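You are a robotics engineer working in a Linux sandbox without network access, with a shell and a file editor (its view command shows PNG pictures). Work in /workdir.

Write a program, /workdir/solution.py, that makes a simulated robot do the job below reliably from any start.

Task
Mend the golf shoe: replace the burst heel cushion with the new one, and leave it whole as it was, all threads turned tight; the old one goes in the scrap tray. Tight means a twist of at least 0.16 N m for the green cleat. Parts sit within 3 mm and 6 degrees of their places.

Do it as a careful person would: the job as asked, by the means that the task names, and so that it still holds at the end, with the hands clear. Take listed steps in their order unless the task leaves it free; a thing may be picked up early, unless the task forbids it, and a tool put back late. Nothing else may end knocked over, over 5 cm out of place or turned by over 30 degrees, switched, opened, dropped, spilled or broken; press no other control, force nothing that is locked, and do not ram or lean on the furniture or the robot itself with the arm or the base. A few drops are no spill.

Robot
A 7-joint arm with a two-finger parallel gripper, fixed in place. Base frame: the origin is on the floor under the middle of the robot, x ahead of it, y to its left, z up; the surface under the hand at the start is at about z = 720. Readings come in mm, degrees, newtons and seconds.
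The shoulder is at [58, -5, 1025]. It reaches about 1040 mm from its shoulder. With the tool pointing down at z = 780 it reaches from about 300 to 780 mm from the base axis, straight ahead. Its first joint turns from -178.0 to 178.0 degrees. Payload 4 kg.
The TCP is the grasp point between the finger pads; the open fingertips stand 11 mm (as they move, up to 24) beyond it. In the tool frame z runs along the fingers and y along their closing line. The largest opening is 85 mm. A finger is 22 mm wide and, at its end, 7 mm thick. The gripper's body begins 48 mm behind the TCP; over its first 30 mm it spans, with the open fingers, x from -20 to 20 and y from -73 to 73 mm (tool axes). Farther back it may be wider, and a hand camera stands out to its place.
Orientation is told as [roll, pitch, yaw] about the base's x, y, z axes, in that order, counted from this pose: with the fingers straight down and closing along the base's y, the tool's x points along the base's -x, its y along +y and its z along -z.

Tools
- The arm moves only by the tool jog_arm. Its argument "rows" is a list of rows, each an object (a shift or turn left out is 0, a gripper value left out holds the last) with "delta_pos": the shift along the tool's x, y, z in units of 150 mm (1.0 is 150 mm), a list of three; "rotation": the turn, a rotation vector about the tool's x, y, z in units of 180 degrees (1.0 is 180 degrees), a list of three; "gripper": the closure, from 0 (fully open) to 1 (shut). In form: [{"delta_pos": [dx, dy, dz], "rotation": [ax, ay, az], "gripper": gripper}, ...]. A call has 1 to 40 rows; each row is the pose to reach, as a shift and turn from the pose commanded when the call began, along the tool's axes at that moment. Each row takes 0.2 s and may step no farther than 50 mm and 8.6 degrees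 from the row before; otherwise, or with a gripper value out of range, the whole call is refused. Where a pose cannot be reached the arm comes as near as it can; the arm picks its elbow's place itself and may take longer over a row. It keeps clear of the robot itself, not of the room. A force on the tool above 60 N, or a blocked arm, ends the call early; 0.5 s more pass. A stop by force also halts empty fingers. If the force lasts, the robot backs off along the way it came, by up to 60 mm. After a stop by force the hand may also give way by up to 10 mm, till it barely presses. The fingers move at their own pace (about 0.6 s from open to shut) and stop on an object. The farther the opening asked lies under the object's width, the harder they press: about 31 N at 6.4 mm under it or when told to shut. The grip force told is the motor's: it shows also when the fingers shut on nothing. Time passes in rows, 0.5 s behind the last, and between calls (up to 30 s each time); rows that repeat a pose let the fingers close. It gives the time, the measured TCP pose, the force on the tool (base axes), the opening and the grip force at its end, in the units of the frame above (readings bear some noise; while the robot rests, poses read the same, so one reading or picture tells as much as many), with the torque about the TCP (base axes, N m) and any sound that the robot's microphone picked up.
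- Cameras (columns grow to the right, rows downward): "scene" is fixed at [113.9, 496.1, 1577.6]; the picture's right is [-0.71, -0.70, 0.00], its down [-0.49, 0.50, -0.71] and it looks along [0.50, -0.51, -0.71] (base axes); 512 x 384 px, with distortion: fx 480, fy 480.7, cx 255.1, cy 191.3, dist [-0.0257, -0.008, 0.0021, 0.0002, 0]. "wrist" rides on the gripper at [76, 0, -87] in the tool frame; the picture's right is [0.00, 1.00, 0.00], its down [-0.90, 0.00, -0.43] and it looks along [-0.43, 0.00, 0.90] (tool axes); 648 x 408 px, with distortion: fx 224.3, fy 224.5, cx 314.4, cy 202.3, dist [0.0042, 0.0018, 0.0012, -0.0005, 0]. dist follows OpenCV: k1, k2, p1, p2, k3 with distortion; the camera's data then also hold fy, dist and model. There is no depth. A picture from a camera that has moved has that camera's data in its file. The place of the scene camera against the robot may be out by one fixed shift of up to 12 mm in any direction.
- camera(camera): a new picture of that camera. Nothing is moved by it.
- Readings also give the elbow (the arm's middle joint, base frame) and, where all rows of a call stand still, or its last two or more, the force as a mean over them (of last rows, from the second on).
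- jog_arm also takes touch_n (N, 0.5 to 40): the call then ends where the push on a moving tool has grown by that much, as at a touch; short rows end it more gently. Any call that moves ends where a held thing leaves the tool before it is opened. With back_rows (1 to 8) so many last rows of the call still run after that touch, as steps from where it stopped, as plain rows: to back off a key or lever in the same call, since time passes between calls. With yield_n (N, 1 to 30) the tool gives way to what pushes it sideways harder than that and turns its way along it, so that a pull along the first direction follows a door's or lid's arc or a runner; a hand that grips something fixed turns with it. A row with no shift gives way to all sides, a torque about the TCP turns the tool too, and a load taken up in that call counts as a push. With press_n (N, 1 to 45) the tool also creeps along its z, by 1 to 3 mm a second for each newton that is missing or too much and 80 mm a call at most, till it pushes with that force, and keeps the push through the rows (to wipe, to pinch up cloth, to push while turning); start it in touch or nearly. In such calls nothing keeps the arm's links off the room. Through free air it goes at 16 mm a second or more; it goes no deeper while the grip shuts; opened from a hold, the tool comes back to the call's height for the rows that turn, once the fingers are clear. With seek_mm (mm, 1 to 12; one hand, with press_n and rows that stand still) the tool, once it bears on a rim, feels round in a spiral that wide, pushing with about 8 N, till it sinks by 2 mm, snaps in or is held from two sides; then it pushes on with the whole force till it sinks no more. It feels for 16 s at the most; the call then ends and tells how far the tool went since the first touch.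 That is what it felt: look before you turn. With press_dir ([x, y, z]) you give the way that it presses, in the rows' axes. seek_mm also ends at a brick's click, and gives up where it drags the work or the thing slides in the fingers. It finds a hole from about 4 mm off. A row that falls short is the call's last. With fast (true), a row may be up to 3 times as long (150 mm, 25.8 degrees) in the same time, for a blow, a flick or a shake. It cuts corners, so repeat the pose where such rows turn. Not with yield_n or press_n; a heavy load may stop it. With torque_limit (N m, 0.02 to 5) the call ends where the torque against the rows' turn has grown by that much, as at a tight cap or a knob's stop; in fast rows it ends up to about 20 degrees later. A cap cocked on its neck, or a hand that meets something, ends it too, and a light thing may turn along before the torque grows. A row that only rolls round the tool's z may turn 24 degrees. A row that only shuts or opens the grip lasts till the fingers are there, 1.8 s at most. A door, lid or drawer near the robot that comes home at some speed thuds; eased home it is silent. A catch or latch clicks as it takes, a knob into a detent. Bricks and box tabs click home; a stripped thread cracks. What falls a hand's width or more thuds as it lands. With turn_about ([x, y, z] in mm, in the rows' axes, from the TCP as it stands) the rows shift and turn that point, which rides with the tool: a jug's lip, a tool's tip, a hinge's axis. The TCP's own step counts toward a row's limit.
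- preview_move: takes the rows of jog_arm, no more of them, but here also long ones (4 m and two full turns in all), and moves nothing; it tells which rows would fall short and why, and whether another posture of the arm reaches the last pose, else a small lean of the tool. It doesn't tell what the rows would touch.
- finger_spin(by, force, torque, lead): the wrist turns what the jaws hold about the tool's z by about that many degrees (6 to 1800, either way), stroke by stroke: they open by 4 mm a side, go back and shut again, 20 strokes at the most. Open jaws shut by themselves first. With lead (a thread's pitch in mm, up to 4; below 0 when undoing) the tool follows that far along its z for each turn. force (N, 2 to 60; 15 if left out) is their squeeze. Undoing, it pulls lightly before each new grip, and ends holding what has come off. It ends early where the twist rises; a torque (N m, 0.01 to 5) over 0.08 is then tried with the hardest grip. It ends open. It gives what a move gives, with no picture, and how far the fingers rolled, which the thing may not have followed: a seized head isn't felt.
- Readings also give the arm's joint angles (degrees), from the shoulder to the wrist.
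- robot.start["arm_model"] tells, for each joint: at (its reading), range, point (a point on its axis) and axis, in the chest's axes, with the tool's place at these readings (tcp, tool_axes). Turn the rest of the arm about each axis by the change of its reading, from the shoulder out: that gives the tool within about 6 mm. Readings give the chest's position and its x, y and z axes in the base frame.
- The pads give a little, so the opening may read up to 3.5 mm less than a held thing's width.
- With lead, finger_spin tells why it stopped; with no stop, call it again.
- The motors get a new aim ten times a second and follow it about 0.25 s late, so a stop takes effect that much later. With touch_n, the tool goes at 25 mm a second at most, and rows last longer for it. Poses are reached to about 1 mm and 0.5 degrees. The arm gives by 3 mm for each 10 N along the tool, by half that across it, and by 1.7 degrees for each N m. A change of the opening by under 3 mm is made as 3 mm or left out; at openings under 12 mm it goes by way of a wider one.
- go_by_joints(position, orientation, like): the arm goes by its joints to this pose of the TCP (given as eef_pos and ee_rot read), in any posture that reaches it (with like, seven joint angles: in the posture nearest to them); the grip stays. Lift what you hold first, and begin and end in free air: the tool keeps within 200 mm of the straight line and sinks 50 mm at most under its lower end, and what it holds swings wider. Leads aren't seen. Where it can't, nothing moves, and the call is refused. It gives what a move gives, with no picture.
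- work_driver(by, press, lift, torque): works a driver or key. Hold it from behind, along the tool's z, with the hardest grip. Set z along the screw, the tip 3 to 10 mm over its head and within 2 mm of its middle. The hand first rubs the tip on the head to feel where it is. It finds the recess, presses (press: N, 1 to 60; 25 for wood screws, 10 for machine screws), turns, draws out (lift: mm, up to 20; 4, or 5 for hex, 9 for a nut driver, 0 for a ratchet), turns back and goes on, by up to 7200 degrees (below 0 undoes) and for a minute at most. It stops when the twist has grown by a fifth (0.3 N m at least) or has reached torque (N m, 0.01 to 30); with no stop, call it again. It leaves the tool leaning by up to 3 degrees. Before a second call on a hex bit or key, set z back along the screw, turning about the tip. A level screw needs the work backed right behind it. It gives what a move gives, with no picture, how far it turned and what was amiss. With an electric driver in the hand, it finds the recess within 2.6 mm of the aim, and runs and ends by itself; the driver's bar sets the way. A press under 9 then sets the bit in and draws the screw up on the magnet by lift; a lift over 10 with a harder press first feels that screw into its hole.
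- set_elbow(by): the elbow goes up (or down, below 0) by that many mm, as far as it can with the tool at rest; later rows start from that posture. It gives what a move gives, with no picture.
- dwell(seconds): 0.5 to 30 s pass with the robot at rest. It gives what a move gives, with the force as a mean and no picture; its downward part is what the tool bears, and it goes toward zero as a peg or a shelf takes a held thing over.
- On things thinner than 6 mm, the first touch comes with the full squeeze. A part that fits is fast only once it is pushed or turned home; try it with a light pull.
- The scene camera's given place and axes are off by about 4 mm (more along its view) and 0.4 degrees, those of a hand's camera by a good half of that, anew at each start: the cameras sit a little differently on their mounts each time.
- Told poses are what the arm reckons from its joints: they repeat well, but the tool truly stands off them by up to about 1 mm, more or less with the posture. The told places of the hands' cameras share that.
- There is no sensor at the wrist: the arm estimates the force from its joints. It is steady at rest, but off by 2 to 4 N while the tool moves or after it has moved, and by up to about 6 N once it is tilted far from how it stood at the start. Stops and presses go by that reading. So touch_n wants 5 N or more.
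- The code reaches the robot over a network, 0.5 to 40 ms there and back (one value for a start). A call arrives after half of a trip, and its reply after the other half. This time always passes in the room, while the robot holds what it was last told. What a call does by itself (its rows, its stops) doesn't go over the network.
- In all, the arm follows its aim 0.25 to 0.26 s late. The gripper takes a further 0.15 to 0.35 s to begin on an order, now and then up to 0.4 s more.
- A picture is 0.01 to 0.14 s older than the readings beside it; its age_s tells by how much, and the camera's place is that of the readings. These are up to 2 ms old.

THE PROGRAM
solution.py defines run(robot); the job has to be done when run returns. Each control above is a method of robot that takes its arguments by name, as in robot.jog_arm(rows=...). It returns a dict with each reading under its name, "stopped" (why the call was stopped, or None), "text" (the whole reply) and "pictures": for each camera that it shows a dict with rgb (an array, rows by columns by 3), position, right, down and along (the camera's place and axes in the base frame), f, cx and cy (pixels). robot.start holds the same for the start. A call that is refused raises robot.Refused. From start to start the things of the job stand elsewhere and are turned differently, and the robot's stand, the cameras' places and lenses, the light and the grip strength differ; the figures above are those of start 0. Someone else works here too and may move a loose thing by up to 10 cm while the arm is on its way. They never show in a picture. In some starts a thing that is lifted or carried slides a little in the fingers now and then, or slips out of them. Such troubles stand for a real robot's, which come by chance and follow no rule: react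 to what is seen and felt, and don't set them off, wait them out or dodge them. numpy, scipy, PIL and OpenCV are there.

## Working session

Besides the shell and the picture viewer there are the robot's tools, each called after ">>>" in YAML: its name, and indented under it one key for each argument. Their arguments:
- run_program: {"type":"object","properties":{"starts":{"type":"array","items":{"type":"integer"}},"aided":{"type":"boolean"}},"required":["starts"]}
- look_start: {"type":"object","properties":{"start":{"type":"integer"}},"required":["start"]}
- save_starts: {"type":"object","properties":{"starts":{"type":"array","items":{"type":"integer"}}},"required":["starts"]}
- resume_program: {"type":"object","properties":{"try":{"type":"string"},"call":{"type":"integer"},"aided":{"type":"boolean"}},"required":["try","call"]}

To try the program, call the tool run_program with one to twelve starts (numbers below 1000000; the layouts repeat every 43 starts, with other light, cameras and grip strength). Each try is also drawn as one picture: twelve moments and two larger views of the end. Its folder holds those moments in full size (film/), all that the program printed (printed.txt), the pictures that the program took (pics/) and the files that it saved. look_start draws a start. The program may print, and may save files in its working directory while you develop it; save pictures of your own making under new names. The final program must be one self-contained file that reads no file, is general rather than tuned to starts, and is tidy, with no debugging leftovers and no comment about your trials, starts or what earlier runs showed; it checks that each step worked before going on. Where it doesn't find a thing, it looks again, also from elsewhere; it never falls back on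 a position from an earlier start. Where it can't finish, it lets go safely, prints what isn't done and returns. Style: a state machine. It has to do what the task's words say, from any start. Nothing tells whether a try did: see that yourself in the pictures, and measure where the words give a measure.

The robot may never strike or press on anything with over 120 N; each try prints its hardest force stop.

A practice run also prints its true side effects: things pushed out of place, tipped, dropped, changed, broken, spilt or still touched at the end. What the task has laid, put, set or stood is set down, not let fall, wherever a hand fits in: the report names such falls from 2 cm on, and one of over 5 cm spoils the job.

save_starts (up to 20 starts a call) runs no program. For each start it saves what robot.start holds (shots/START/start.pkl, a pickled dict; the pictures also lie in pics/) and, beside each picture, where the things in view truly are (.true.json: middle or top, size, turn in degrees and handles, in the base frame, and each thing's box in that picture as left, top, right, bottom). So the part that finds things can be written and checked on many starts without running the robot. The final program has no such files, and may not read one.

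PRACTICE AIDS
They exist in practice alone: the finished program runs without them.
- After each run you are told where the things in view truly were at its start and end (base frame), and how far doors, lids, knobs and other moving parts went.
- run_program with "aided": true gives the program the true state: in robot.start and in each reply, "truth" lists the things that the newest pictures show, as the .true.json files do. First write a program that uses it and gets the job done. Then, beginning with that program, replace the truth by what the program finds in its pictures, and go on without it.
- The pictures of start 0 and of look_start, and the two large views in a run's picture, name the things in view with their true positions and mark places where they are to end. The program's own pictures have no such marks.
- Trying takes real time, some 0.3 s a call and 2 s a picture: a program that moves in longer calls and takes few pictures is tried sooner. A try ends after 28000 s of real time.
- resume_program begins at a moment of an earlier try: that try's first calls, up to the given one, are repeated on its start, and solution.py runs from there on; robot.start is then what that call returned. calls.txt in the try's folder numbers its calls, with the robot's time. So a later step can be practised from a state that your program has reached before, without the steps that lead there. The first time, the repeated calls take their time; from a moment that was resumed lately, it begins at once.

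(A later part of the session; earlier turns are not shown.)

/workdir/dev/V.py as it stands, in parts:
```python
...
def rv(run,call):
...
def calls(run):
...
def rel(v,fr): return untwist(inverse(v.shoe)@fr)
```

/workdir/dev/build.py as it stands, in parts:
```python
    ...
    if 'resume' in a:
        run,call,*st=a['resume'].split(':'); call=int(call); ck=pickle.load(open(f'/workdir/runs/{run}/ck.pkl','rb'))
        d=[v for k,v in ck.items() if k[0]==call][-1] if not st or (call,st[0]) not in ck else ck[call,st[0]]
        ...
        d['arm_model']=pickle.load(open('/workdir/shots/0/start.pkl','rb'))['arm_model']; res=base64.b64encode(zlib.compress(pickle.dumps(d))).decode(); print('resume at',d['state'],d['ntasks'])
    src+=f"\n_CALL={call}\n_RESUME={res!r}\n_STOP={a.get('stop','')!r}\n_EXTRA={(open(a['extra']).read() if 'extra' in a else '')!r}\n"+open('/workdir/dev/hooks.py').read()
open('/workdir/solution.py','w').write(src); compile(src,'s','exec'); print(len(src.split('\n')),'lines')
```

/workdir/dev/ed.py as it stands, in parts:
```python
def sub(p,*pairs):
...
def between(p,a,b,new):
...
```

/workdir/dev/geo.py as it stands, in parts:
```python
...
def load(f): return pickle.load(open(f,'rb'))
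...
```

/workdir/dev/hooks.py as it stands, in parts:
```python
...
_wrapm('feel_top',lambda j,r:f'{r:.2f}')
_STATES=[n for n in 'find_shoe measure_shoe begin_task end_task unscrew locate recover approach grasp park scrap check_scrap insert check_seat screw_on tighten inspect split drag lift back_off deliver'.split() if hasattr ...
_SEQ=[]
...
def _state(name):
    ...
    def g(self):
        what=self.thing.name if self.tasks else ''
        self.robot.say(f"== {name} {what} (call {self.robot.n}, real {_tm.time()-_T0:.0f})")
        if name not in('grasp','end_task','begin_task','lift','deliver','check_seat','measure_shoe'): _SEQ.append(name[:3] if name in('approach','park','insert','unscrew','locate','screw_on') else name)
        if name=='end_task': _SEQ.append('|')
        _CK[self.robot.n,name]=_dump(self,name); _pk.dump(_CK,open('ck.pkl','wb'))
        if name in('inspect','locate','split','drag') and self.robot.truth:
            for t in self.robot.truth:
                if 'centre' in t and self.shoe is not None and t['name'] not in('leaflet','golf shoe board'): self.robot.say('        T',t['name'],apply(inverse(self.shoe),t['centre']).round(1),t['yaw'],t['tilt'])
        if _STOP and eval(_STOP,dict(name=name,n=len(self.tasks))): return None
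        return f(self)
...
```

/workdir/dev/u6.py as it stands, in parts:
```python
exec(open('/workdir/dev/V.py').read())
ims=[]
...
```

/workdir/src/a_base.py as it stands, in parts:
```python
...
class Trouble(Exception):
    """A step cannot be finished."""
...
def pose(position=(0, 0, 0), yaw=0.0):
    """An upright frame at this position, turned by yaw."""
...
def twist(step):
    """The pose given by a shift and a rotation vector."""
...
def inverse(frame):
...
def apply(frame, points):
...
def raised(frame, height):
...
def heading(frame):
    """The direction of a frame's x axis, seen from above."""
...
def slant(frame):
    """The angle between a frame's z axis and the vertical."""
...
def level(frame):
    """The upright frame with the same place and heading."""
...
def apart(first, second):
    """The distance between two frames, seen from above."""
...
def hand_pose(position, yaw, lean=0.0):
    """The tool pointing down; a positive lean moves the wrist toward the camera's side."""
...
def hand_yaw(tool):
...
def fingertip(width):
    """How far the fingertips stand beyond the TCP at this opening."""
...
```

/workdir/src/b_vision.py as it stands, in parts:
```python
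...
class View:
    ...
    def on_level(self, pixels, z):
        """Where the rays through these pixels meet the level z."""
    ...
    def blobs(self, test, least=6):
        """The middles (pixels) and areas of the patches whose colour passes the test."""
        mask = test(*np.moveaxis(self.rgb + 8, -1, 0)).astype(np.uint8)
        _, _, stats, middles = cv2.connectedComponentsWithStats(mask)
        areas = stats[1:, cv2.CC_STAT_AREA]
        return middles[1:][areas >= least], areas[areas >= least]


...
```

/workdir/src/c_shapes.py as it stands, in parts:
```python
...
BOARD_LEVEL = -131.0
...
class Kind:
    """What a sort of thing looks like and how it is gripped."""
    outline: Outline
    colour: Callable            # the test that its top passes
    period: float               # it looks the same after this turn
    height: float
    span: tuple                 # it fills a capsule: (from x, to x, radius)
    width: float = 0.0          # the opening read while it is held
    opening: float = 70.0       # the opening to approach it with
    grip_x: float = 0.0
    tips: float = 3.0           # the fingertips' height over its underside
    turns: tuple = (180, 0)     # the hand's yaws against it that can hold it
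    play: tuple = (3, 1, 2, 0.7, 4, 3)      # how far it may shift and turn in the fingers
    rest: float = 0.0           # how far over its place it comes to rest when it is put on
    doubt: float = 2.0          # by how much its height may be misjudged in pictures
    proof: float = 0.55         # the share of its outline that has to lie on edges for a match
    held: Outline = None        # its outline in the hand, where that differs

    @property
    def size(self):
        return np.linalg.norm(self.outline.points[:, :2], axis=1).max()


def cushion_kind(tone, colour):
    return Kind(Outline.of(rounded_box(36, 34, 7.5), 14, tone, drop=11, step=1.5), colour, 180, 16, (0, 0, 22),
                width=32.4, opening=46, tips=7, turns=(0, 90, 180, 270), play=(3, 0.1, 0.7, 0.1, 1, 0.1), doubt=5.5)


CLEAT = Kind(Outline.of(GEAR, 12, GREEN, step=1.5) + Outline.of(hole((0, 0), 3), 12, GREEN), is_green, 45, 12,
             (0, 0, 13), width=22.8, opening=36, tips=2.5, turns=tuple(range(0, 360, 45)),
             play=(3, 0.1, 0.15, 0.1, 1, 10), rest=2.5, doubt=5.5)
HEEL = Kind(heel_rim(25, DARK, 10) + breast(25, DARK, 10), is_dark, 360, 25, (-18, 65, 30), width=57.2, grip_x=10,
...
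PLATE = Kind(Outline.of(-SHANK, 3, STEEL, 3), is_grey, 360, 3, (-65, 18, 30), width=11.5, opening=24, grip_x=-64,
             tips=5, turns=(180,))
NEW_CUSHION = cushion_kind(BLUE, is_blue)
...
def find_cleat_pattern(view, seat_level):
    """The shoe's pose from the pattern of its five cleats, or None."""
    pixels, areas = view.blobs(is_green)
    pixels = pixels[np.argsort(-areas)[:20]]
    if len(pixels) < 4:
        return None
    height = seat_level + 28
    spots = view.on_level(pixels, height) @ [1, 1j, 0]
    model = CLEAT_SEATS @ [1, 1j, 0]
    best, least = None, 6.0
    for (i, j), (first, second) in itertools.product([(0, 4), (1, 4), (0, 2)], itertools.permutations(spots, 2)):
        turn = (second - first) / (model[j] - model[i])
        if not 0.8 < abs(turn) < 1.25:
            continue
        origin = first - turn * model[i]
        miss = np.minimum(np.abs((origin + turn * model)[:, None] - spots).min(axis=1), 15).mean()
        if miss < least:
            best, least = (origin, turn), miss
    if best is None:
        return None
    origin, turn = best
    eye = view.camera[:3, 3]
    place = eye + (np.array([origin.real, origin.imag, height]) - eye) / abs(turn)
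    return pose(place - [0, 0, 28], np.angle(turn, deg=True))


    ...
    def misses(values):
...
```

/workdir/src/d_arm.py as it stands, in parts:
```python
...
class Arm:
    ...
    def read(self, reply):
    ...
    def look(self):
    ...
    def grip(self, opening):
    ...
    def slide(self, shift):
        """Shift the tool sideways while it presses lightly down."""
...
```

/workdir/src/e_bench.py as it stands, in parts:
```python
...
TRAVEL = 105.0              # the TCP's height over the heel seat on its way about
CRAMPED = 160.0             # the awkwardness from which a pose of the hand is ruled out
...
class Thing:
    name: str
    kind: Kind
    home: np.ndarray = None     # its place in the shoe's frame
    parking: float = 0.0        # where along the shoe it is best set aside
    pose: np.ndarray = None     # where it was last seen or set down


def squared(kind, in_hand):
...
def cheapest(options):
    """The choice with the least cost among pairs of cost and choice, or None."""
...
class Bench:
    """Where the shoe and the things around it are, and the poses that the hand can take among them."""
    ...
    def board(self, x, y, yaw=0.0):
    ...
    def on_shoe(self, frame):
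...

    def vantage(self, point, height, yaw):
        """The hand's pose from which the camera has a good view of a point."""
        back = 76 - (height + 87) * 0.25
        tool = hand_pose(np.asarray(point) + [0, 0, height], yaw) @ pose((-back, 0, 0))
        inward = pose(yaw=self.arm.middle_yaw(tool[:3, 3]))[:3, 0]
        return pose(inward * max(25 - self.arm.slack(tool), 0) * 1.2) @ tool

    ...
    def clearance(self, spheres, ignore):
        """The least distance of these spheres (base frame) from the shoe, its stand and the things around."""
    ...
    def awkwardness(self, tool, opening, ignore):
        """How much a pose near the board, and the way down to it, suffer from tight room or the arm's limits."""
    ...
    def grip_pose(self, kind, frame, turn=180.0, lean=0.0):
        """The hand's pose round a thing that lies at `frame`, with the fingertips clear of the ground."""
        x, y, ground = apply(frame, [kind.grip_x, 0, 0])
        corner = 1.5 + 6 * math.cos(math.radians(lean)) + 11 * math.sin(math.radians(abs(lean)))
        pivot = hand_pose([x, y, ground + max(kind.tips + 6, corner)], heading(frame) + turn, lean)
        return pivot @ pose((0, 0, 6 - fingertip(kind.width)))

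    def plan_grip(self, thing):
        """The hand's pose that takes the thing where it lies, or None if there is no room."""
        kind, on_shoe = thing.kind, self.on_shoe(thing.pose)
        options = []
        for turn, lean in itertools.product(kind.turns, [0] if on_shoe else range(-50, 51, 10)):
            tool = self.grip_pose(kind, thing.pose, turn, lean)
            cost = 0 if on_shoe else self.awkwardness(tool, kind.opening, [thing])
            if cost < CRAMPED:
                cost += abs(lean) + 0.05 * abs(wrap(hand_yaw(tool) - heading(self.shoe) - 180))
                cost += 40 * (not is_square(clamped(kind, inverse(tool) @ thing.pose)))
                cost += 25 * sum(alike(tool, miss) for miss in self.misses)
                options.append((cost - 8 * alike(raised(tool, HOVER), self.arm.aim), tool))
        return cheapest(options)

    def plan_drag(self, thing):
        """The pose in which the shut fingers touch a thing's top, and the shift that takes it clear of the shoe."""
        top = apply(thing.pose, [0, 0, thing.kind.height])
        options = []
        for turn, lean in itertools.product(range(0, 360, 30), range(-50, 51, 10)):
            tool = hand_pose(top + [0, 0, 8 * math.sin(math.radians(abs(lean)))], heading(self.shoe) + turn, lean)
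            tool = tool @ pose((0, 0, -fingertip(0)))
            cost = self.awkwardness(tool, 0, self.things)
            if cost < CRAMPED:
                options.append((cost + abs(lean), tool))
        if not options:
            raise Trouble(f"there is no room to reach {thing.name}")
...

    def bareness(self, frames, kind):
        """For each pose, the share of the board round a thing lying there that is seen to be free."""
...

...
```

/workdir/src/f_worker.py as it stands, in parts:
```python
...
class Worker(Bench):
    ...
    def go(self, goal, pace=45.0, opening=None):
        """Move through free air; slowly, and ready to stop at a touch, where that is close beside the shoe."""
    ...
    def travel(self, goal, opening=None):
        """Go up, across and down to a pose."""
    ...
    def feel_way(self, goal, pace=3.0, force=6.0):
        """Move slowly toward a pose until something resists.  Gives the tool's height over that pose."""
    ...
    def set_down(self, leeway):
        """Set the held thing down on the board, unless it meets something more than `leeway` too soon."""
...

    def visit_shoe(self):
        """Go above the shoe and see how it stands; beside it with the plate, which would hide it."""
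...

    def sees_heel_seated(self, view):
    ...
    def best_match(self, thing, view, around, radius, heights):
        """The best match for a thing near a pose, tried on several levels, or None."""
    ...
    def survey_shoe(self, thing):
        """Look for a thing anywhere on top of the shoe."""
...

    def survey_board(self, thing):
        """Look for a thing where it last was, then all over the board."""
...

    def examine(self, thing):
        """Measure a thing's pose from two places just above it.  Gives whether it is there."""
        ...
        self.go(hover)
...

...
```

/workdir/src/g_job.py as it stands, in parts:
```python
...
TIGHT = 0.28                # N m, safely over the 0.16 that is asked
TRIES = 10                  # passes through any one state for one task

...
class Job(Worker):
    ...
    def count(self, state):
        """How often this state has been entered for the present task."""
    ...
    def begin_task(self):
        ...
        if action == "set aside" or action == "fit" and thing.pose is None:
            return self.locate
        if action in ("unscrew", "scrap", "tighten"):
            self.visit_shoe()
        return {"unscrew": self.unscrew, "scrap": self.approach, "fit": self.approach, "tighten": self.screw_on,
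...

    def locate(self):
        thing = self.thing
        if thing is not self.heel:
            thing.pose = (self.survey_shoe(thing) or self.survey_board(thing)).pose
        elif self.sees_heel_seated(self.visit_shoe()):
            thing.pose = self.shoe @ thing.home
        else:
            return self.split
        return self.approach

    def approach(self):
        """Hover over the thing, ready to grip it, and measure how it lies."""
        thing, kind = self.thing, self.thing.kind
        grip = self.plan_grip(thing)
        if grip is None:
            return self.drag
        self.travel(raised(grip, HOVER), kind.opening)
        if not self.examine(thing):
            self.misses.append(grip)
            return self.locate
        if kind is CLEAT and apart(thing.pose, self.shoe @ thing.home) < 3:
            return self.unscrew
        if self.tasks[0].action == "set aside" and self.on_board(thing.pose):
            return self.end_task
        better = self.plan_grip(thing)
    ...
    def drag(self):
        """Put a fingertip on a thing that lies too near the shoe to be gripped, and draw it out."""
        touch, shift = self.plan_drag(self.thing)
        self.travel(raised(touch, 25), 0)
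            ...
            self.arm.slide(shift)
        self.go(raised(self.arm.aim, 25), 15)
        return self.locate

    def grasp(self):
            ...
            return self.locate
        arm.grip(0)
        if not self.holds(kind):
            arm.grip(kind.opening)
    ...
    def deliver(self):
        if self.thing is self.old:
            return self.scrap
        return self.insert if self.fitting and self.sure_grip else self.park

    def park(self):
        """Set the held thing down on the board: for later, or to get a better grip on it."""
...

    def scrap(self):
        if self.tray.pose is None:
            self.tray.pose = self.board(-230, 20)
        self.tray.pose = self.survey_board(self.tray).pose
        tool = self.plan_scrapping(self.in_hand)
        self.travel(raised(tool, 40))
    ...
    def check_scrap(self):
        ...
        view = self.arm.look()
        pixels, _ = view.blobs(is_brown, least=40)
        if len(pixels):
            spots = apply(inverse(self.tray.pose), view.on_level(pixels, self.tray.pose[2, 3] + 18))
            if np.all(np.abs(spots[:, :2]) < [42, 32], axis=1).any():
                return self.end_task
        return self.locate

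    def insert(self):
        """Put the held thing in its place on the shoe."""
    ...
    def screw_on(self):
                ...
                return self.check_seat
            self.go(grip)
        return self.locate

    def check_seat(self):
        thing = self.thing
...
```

View /tmp/a.png

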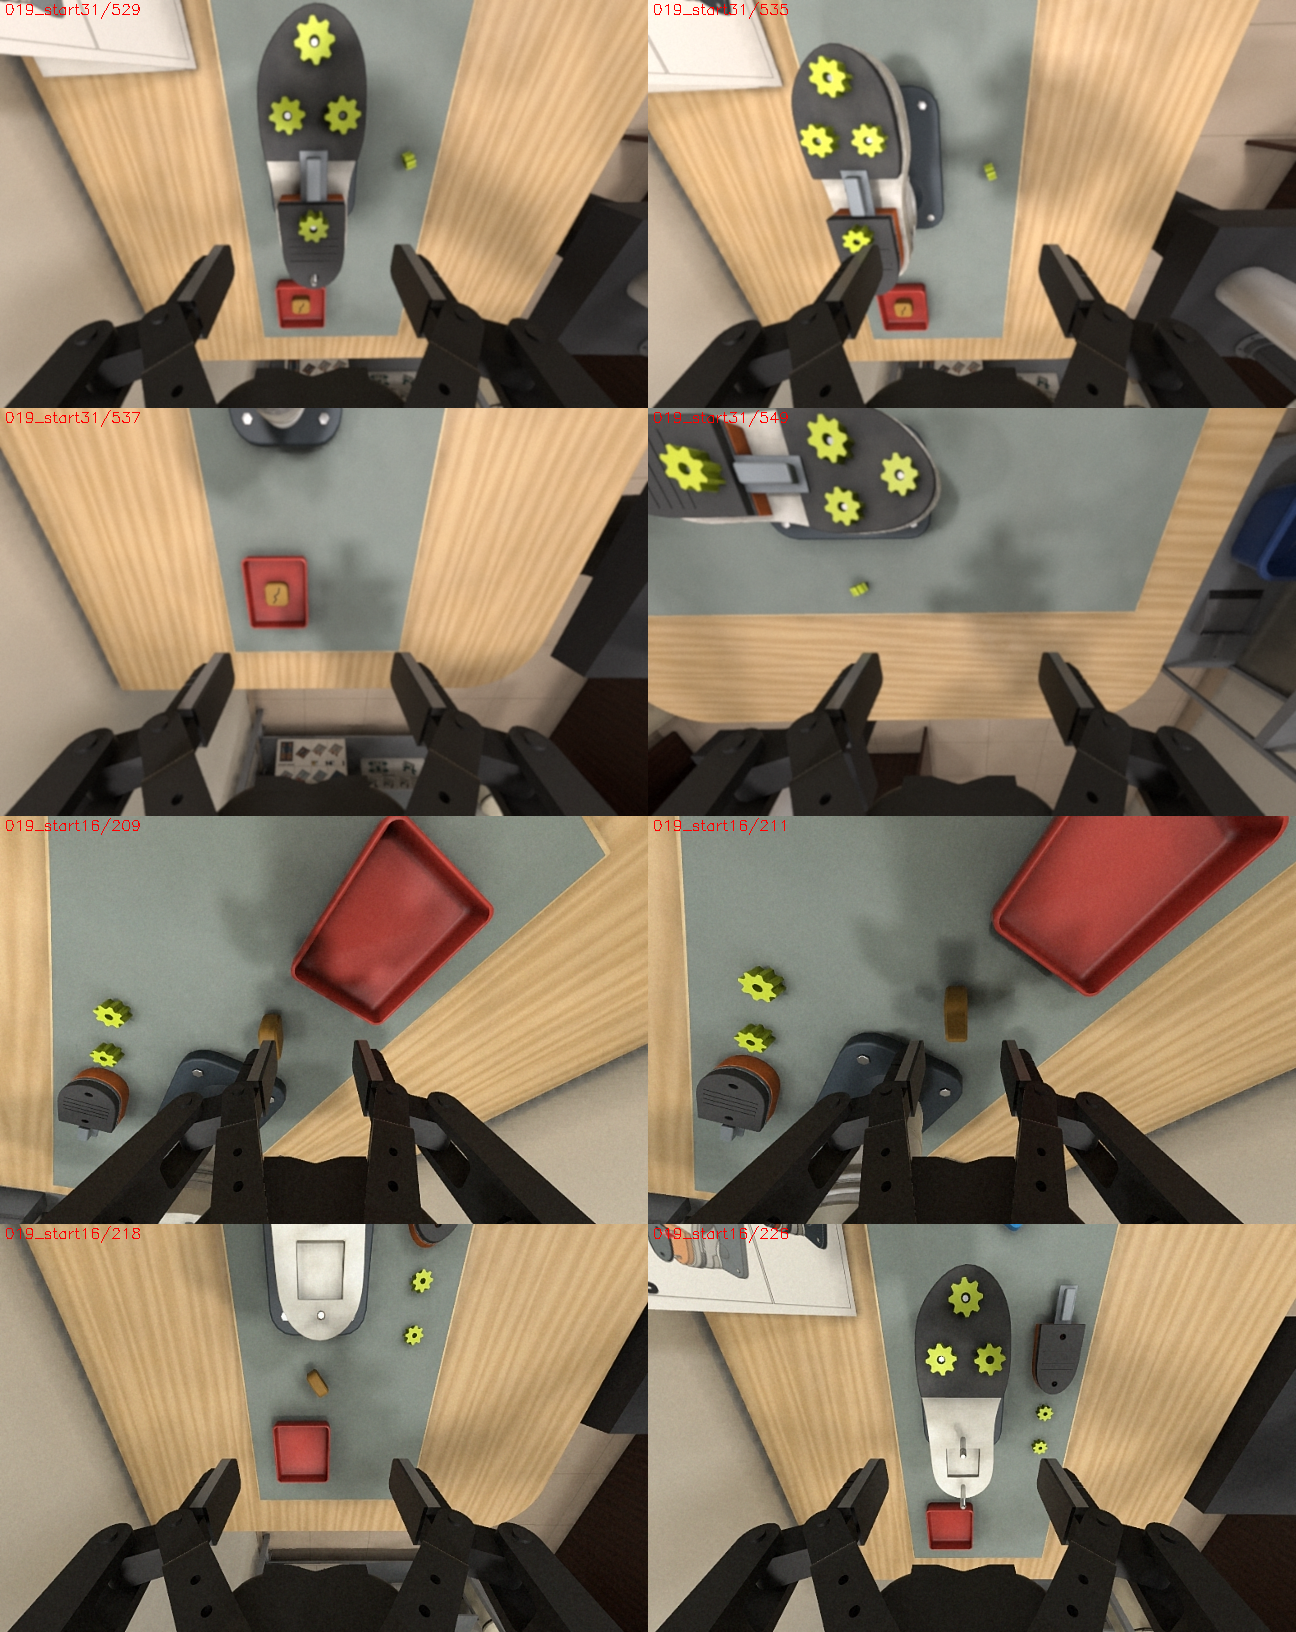

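```bash
cd /workdir; cat dev/ed.py; python3 - <<'E'
exec(open('/workdir/dev/ed.py').read())
C='/workdir/src/c_shapes.py'; B='/workdir/src/e_bench.py'; W='/workdir/src/f_worker.py'; J='/workdir/src/g_job.py'; V='/workdir/src/b_vision.py'
sub(C,"""             tips=5, turns=(180,))""","""             tips=5, turns=(180,), play=(3, 1, 0.3, 0.3, 0.3, 3), rest=2, proof=0.45)""")
sub(V,'''        """The middles (pixels) and areas of the patches whose colour passes the test."""
        mask = test(*np.moveaxis(self.rgb + 8, -1, 0)).astype(np.uint8)
        _, _, stats, middles = cv2.connectedComponentsWithStats(mask)
        areas = stats[1:, cv2.CC_STAT_AREA]
        return middles[1:][areas >= least], areas[areas >= least]
''','''        """The pixels of each patch whose colour passes the test, the largest patch first."""
        _, labels = cv2.connectedComponents(test(*np.moveaxis(self.rgb + 8, -1, 0)).astype(np.uint8))
        areas = np.bincount(labels.ravel())
        return [np.argwhere(labels == label)[:, ::-1] for label in np.argsort(-areas)[:40]
                if label and areas[label] >= least]
''')
sub(C,'''    pixels, areas = view.blobs(is_green)
    pixels = pixels[np.argsort(-areas)[:20]]
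''','''    pixels = [blob.mean(axis=0) for blob in view.blobs(is_green)[:20]]
''')
sub(J,'''        pixels, _ = view.blobs(is_brown, least=40)
        if len(pixels):
            spots = apply(inverse(self.tray.pose), view.on_level(pixels, self.tray.pose[2, 3] + 18))
            if np.all(np.abs(spots[:, :2]) < [42, 32], axis=1).any():
                return self.end_task
''','''        for blob in view.blobs(is_brown, least=40):
            middle = view.on_level(blob, self.tray.pose[2, 3] + 18).mean(axis=0)
            if np.all(np.abs(apply(inverse(self.tray.pose), middle)[:2]) < [42, 32]):
                return self.end_task
''')
sub(B,'''        x, y, ground = apply(frame, [kind.grip_x, 0, 0])
        corner = 1.5 + 6 * math.cos(math.radians(lean)) + 11 * math.sin(math.radians(abs(lean)))
        pivot = hand_pose([x, y, ground + max(kind.tips + 6, corner)], heading(frame) + turn, lean)
        return pivot @ pose((0, 0, 6 - fingertip(kind.width)))
''','''        corner = 1.5 + 6 * math.cos(math.radians(lean)) + 11 * math.sin(math.radians(abs(lean)))
        pivot = hand_pose([kind.grip_x, 0, max(kind.tips + 6, corner)], turn, lean)
        return (level(frame) if kind.edgewise else frame) @ pivot @ pose((0, 0, 6 - fingertip(kind.width)))
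''')
sub(J,"        arm.grip(0)\n","        arm.grip(kind.width - 11)\n")
sub(C,'''    held: Outline = None        # its outline in the hand, where that differs
''','''    held: Outline = None        # its outline in the hand, where that differs
    edgewise: float = 0.0       # its height on edge, if it can stand so
''')
sub(C,'''                width=32.4, opening=46, tips=7, turns=(0, 90, 180, 270), play=(3, 0.1, 0.7, 0.1, 1, 0.1), doubt=5.5)''',
'''                width=32.4, opening=46, tips=7, turns=(0, 90, 180, 270), play=(3, 0.1, 0.7, 0.1, 1, 0.1), doubt=5.5,
                edgewise=34)''')
sub(C,"rest=2.5, doubt=5.5)","rest=2.5, doubt=5.5, edgewise=23.5)")
E
grep -n "blobs" src/*
```

```text
def sub(p,*pairs):
    p='/workdir/'+p; s=open(p).read()
    for a,b in zip(pairs[::2],pairs[1::2]):
        assert a in s,(p,a); s=s.replace(a,b)
    open(p,'w').write(s)
def between(p,a,b,new):
    p='/workdir/'+p; s=open(p).read(); i=s.index(a); j=s.index(b,i); open(p,'w').write(s[:i]+new+s[j:])
src/b_vision.py:131:    def blobs(self, test, least=6):
src/c_shapes.py:150:    pixels, areas = view.blobs(is_green)
src/g_job.py:277:        pixels, _ = view.blobs(is_brown, least=40)Traceback (most recent call last):
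  File "<stdin>", line 3, in <module>
  File "<string>", line 2, in sub
FileNotFoundError: [Errno 2] No such file or directory: '/workdir//workdir/src/c_shapes.py'
```

```bash
cd /workdir; python3 - <<'E'
exec(open('/workdir/dev/ed.py').read())
C='src/c_shapes.py'; B='src/e_bench.py'; W='src/f_worker.py'; J='src/g_job.py'; V='src/b_vision.py'
sub(C,"""             tips=5, turns=(180,))""","""             tips=5, turns=(180,), play=(3, 1, 0.3, 0.3, 0.3, 3), rest=2, proof=0.45)""")
sub(V,'''        """The middles (pixels) and areas of the patches whose colour passes the test."""
        mask = test(*np.moveaxis(self.rgb + 8, -1, 0)).astype(np.uint8)
        _, _, stats, middles = cv2.connectedComponentsWithStats(mask)
        areas = stats[1:, cv2.CC_STAT_AREA]
        return middles[1:][areas >= least], areas[areas >= least]
''','''        """The pixels of each patch whose colour passes the test, the largest patch first."""
        _, labels = cv2.connectedComponents(test(*np.moveaxis(self.rgb + 8, -1, 0)).astype(np.uint8))
        areas = np.bincount(labels.ravel())
        return [np.argwhere(labels == label)[:, ::-1] for label in np.argsort(-areas)[:40]
                if label and areas[label] >= least]
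''')
sub(C,'''    pixels, areas = view.blobs(is_green)
    pixels = pixels[np.argsort(-areas)[:20]]
''','''    pixels = [blob.mean(axis=0) for blob in view.blobs(is_green)[:20]]
''')
sub(B,'''        x, y, ground = apply(frame, [kind.grip_x, 0, 0])
        corner = 1.5 + 6 * math.cos(math.radians(lean)) + 11 * math.sin(math.radians(abs(lean)))
        pivot = hand_pose([x, y, ground + max(kind.tips + 6, corner)], heading(frame) + turn, lean)
        return pivot @ pose((0, 0, 6 - fingertip(kind.width)))
''','''        corner = 1.5 + 6 * math.cos(math.radians(lean)) + 11 * math.sin(math.radians(abs(lean)))
        pivot = hand_pose([kind.grip_x, 0, max(kind.tips + 6, corner)], turn, lean)
        return (level(frame) if kind.edgewise else frame) @ pivot @ pose((0, 0, 6 - fingertip(kind.width)))
''')
sub(J,"        arm.grip(0)\n","        arm.grip(kind.width - 11)\n")
sub(C,'''    held: Outline = None        # its outline in the hand, where that differs
''','''    held: Outline = None        # its outline in the hand, where that differs
    edgewise: float = 0.0       # its height on edge, if it can stand so
''')
sub(C,'''                width=32.4, opening=46, tips=7, turns=(0, 90, 180, 270), play=(3, 0.1, 0.7, 0.1, 1, 0.1), doubt=5.5)''',
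'''                width=32.4, opening=46, tips=7, turns=(0, 90, 180, 270), play=(3, 0.1, 0.7, 0.1, 1, 0.1), doubt=5.5,
                edgewise=34)''')
sub(C,"rest=2.5, doubt=5.5)","rest=2.5, doubt=5.5, edgewise=23.5)")

# bench
sub(B,'''    pose: np.ndarray = None     # where it was last seen or set down
''','''    pose: np.ndarray = None     # where it was last seen or set down
    upside_down: bool = False
''')
sub(B,'''        options = []
        for turn, lean in itertools.product(kind.turns, [0] if on_shoe else range(-50, 51, 10)):
''','''        leans = [0] if on_shoe else [-45] if thing.upside_down else range(-50, 51, 10)
        options = []
        for turn, lean in itertools.product(kind.turns, leans):
''')
between(B,"    def plan_drag(self, thing):","    def bareness",'''    def plan_touch(self, thing, ways):
        """The hand's poses that lead the shut fingertips along the easiest of these ways, given in a thing's frame."""
        options = []
        for way, turn, lean in itertools.product(ways, range(0, 360, 45), range(-50, 51, 10)):
            tip = hand_pose([0, 0, 8 * math.sin(math.radians(abs(lean)))], turn, lean) @ pose((0, 0, -fingertip(0)))
            tools = [level(thing.pose) @ pose(point) @ tip for point in way]
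            cost = max(self.awkwardness(tool, 0, [thing, *self.layers]) for tool in tools)
            if cost < CRAMPED:
                options.append((cost + abs(lean) + 0.2 * (turn % 90), tools))
        if not options:
            raise Trouble(f"there is no room to reach {thing.name}")
        return cheapest(options)

    def patch_of(self, thing, view):
        """Where a patch of a thing's colour and size is seen on the board, with x across its narrow way; or None."""
        kind, ground = thing.kind, self.board(0, 0)[2, 3]
        middle = ground + kind.edgewise / 2
        doubles = [view.on_level(view.pixels(frame[:3, 3]), middle)[0, :2] for frame in self.doubles(thing)]
        for blob in view.blobs(kind.colour, least=25):
            centre, sides, angle = cv2.minAreaRect(view.on_level(blob, middle)[:, :2].astype(np.float32))
            frame = pose((*centre, ground), angle + 90 * (sides[0] > sides[1]))
            if (0.5 * kind.height < min(sides) and 0.7 * kind.edgewise < max(sides) < 1.8 * kind.edgewise
                    and len(blob) > 0.7 * cv2.contourArea(cv2.convexHull(blob.astype(np.int32)))
                    and all(math.dist(centre, double) > 22 for double in doubles)
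                    and self.is_near(frame) and self.clearance(np.array([[*centre, ground, 0]]), [thing]) > 0):
                return frame
        return None

''')
sub(B,'''    def vantage(self''','''    def is_near(self, frame):
        """Whether a pose lies on the board or just beside it, short of the leaflet."""
        x, y, _ = apply(inverse(self.shoe), frame[:3, 3])
        return -420 < x < 550 and -330 < y < 170

    def vantage(self''')

# worker
between(W,"    def survey_board(self, thing):","    def examine",'''    def board_views(self, thing):
        """Pictures of where a thing last was, then of the whole board, each with the point that it looks at."""
        places = [(260, -20), (60, -90), (-200, -30), (60, 0), (400, -40), (60, -230), (60, 110)]
        points = [self.board(x, y)[:3, 3] for x, y in places]
        if thing.pose is not None:
            points.insert(0, np.r_[thing.pose[:2, 3], points[0][2]])
        for turn, point in itertools.product((180, 270), points):
            self.travel(self.vantage(point, TRAVEL - BOARD_LEVEL + 10, heading(self.shoe) + turn))
            yield self.arm.look(), pose(point)

    def survey_board(self, thing):
        """Look for a thing that lies face up anywhere on the board."""
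        for view, around in self.board_views(thing):
            fit = self.best_match(thing, view, around, 260, (0, 15) if thing in self.layers else (0,))
            if fit and self.is_near(fit.pose):
                return fit
        return None

    def survey_patch(self, thing):
        """Look for a thing by its colour alone, and again from above it.  Gives whether it is found."""
        for view, around in self.board_views(thing):
            frame = self.patch_of(thing, view)
            if frame is not None and apart(frame, around) > 25:
                self.travel(self.vantage(frame[:3, 3], TRAVEL - BOARD_LEVEL + 10, hand_yaw(self.arm.aim)))
                frame = self.patch_of(thing, self.arm.look())
            if frame is not None:
                thing.pose = frame
                return True
        return False

    def find_tray(self):
        fit = self.survey_board(self.tray) or self.survey_board(self.tray)
        if fit is None:
            raise Trouble(f"{self.tray.name} is not to be found")
        self.tray.pose = fit.pose

''')
sub(W,'''    def visit_shoe(self):''','''    def push_over(self, thing, sides):
        """Tip a thing off its edge with a rising stroke of the shut fingers, toward one of these sides."""
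        half, top = thing.kind.height / 2, thing.kind.edgewise
        start, end = self.plan_touch(thing, [[(-side * (half + 18), 0, 0.3 * top), (side * half, 0, top)]
                                             for side in sides])
        self.travel(raised(start, top + 10), 0)
        if self.feel_way(start, pace=5) < 5:
            self.feel_way(end, pace=5, force=10)
        self.go(raised(self.arm.aim, 30), 15)

    def visit_shoe(self):''')

# job
between(J,"    def locate(self):","    def approach",'''    def locate(self):
        thing = self.thing
        if thing is self.heel:
            if not self.sees_heel_seated(self.visit_shoe()):
                return self.split
            thing.pose = self.shoe @ thing.home
            return self.approach
        fit = self.survey_shoe(thing) or self.survey_board(thing)
        if fit is None:
            return self.topple
        thing.pose = fit.pose
        return self.approach

    def topple(self):
        """Push over a small thing whose face is not to be seen, as it may stand on its edge."""
        thing = self.thing
        if thing.kind.edgewise and self.survey_patch(thing):
            self.push_over(thing, (1, -1))
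            self.misses.clear()
        elif self.count(self.topple) > 1:
            raise Trouble(f"{thing.name} is not to be found")
        return self.locate

''')
sub(J,'''            self.misses.append(grip)
            return self.locate
''','''            self.misses.append(grip)
            unclear = len(self.misses) > 1 and kind.edgewise and not self.on_shoe(thing.pose)
            return self.topple if unclear else self.locate
''')
between(J,"        touch, shift = self.plan_drag(self.thing)","        self.go(raised(self.arm.aim, 25), 15)\n        return self.locate",'''        thing = self.thing
        touch, = self.plan_touch(thing, [[(0, 0, thing.kind.height)]])
        side = apply(inverse(self.shoe), thing.pose[:3, 3])[1]
        self.travel(raised(touch, 25), 0)
        if self.feel_way(raised(touch, -10)) < 22:
            self.arm.slide(self.shoe[:3, 1] * math.copysign(np.clip(140 - abs(side), 20, 60), side))
''')
sub(J,'''            return self.scrap
        return self.insert if''','''            return self.scrap
        if self.thing.upside_down and slant(self.in_hand) > 40:
            return self.turn_over
        return self.insert if''')
sub(J,'''    def scrap(self):
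        if self.tray.pose is None:
            self.tray.pose = self.board(-230, 20)
        self.tray.pose = self.survey_board(self.tray).pose
''','''    def turn_over(self):
        """Stand the cleat, which is held aslant, on its edge and push it over onto its other face."""
        cleat = self.held
        self.in_hand = self.in_hand @ twist([0, 0, CLEAT.height / 2, 0, -90, 0]) @ pose((0, 0, -CLEAT.edgewise / 2))
        cleat.upside_down = False
        self.set_down(leeway=math.inf)
        self.push_over(cleat, (1,))
        return self.locate

    def scrap(self):
        if self.tray.pose is None:
            self.tray.pose = self.board(-230, 20)
        self.find_tray()
''')
between(J,"        self.tray.pose = self.survey_board(self.tray).pose\n        view = self.arm.look()","        return self.locate\n\n    def insert",'''        self.find_tray()
        view = self.arm.look()
        for blob in view.blobs(is_brown, least=40):
            middle = view.on_level(blob, self.tray.pose[2, 3] + 18).mean(axis=0)
            if np.all(np.abs(apply(inverse(self.tray.pose), middle)[:2]) < [42, 32]):
                return self.end_task
''')
sub(J,'''            self.go(grip)
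        return self.locate
''','''            self.go(grip)
        self.thing.upside_down = True       # its two faces look alike, but only one takes the thread
        return self.locate
''')
sub(J,"TRIES = 10 ","TRIES = 14 ")
sub('dev/hooks.py',"back_off deliver'","back_off deliver topple turn_over'","if name in('inspect','locate','split','drag')","if name in('inspect','locate','split','drag','topple')")
E
python3 - <<'E'
exec(open('/workdir/dev/V.py').read())
import types
for run,cs,which in (('019_start31',range(529,562),0),('019_start16',range(209,249),6)):
    ck=pickle.load(open(f'/workdir/runs/{run}/ck.pkl','rb')); d=list(ck.values())[-1]
    b=Bench(None); b.shoe=d['shoe']
    for t,p in zip(b.things,d['poses']): t.pose=p
    for c in calls(run):
        if c in cs:
            v=rv(run,c); f=b.patch_of(b.things[which],v); print(run,c,None if f is None else rel(v,f), apply(inverse(v.shoe),v.camera[:3,3]).round())
E
```

```text
019_start31 529 [  45.06 -134.18 -131.     -0.     -0.    117.19] [128.  -1. 189.]
019_start31 531 [  44.52 -134.61 -131.     -0.     -0.    118.13] [132.  -9. 199.]
019_start31 533 [  45.35 -132.21 -131.     -0.     -0.    106.24] [ 285. -104.  199.]
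019_start31 535 [  44.37 -132.61 -131.     -0.     -0.    110.75] [145. -91. 199.]
019_start31 537 None [-113.  -32.  199.]
019_start31 539 [  44.76 -134.32 -131.     -0.     -0.    115.16] [139. -12. 199.]
019_start31 541 [  44.83 -132.75 -131.      0.     -0.    -92.11] [ 349. -176.  199.]
019_start31 543 [  44.92 -132.91 -131.     -0.     -0.    110.09] [ 146. -231.  199.]
019_start31 545 [  44.7  -134.19 -131.     -0.     -0.    115.81] [104. -13. 198.]
019_start31 547 [  44.94 -135.37 -131.     -0.     -0.    129.24] [ 46.  73. 199.]
019_start31 549 [  45.71 -133.77 -131.     -0.     -0.    115.15] [199. -19. 198.]
019_start31 551 [  44.76 -135.08 -131.     -0.     -0.    117.41] [ 63.  -5. 199.]
019_start31 553 [  44.13 -135.69 -131.      0.     -0.   -149.88] [-199.   55.  199.]
019_start31 555 [  44.74 -134.83 -131.     -0.     -0.    111.37] [ 56.  68. 198.]
019_start31 557 [  44.51 -132.38 -131.     -0.     -0.    106.43] [268. -90. 199.]
019_start31 559 [  44.81 -133.58 -131.     -0.     -0.    109.4 ] [  61. -145.  199.]
019_start31 561 [  44.42 -135.38 -131.      0.     -0.   -177.84] [ 19.  68. 198.]
019_start16 209 [-112.63   -0.34 -131.     -0.     -0.    118.81] [-249.  -41.   46.]
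019_start16 211 [-112.62    1.06 -131.     -0.     -0.    121.9 ] [-197.  -50.   27.]
019_start16 216 None [127.   1. 196.]
019_start16 218 [-116.56    0.23 -131.     -0.     -0.    122.89] [-35.   5. 207.]
019_start16 220 None [344. -20. 207.]
019_start16 222 [-123.85   -6.65 -131.      0.     -0.   -113.23] [146. -90. 207.]
019_start16 224 [-115.11    0.57 -131.     -0.     -0.    123.99] [-115.  -30.  207.]
019_start16 226 None [143.   1. 206.]
019_start16 228 None [484. -39. 208.]
019_start16 230 [ 216.9   106.17 -131.      0.     -0.    -90.22] [ 144. -229.  206.]
019_start16 232 [-119.88    4.59 -131.     -0.     -0.    115.08] [143.  84. 207.]
019_start16 234 [-115.59   -1.13 -131.     -0.     -0.    124.91] [-118.   89.  207.]
019_start16 236 None [258.  64. 207.]
019_start16 238 [-120.6    -2.44 -131.     -0.     -0.    123.09] [ 61.  -6. 206.]
019_start16 240 [-113.48   -0.49 -131.     -0.     -0.    123.55] [-200.   55.  207.]
019_start16 242 [-117.1    -0.2  -131.     -0.     -0.    124.34] [ 62.  84. 206.]
019_start16 244 None [396.  44. 207.]
019_start16 246 None [  60. -145.  206.]
019_start16 248 [-115.97   -0.96 -131.     -0.     -0.    123.45] [ 57. 147. 207.]
```

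```bash
cd /workdir; python3 dev/mkdrop.py "26:set/three/y-115,fit/front/y-60" "31:set/three/z-20,fit/rear/y-30" "5:set/three/z-70,fit/rear/z-20" "28:set/three/y-70" "12:fit/three/z20,fit/front/z70" "1:set/three/y-85" "16:unscrew/rear/y-70,unscrew/front/y-25,scrap/burst/x-60" "20:scrap/burst/x-120,fit/new/y-20,fit/front/y-45" "3:unscrew/rear/y-35,unscrew/front/y-48,fit/front/y-38,fit/rear/y-52" "7:unscrew/rear/y-55,unscrew/front/y-42,fit/new/x200,fit/front/y-33,fit/rear/y-47" "10:unscrew/rear/y-30,unscrew/front/y-60,scrap/burst/x-45,fit/front/y-50,fit/rear/y-25" "14:unscrew/rear/y-90,unscrew/front/y-100,fit/new/x150,fit/front/y-100,fit/rear/y-80"; python3 dev/build.py extra=dev/drop.py
```

```text
12
1563 lines
```

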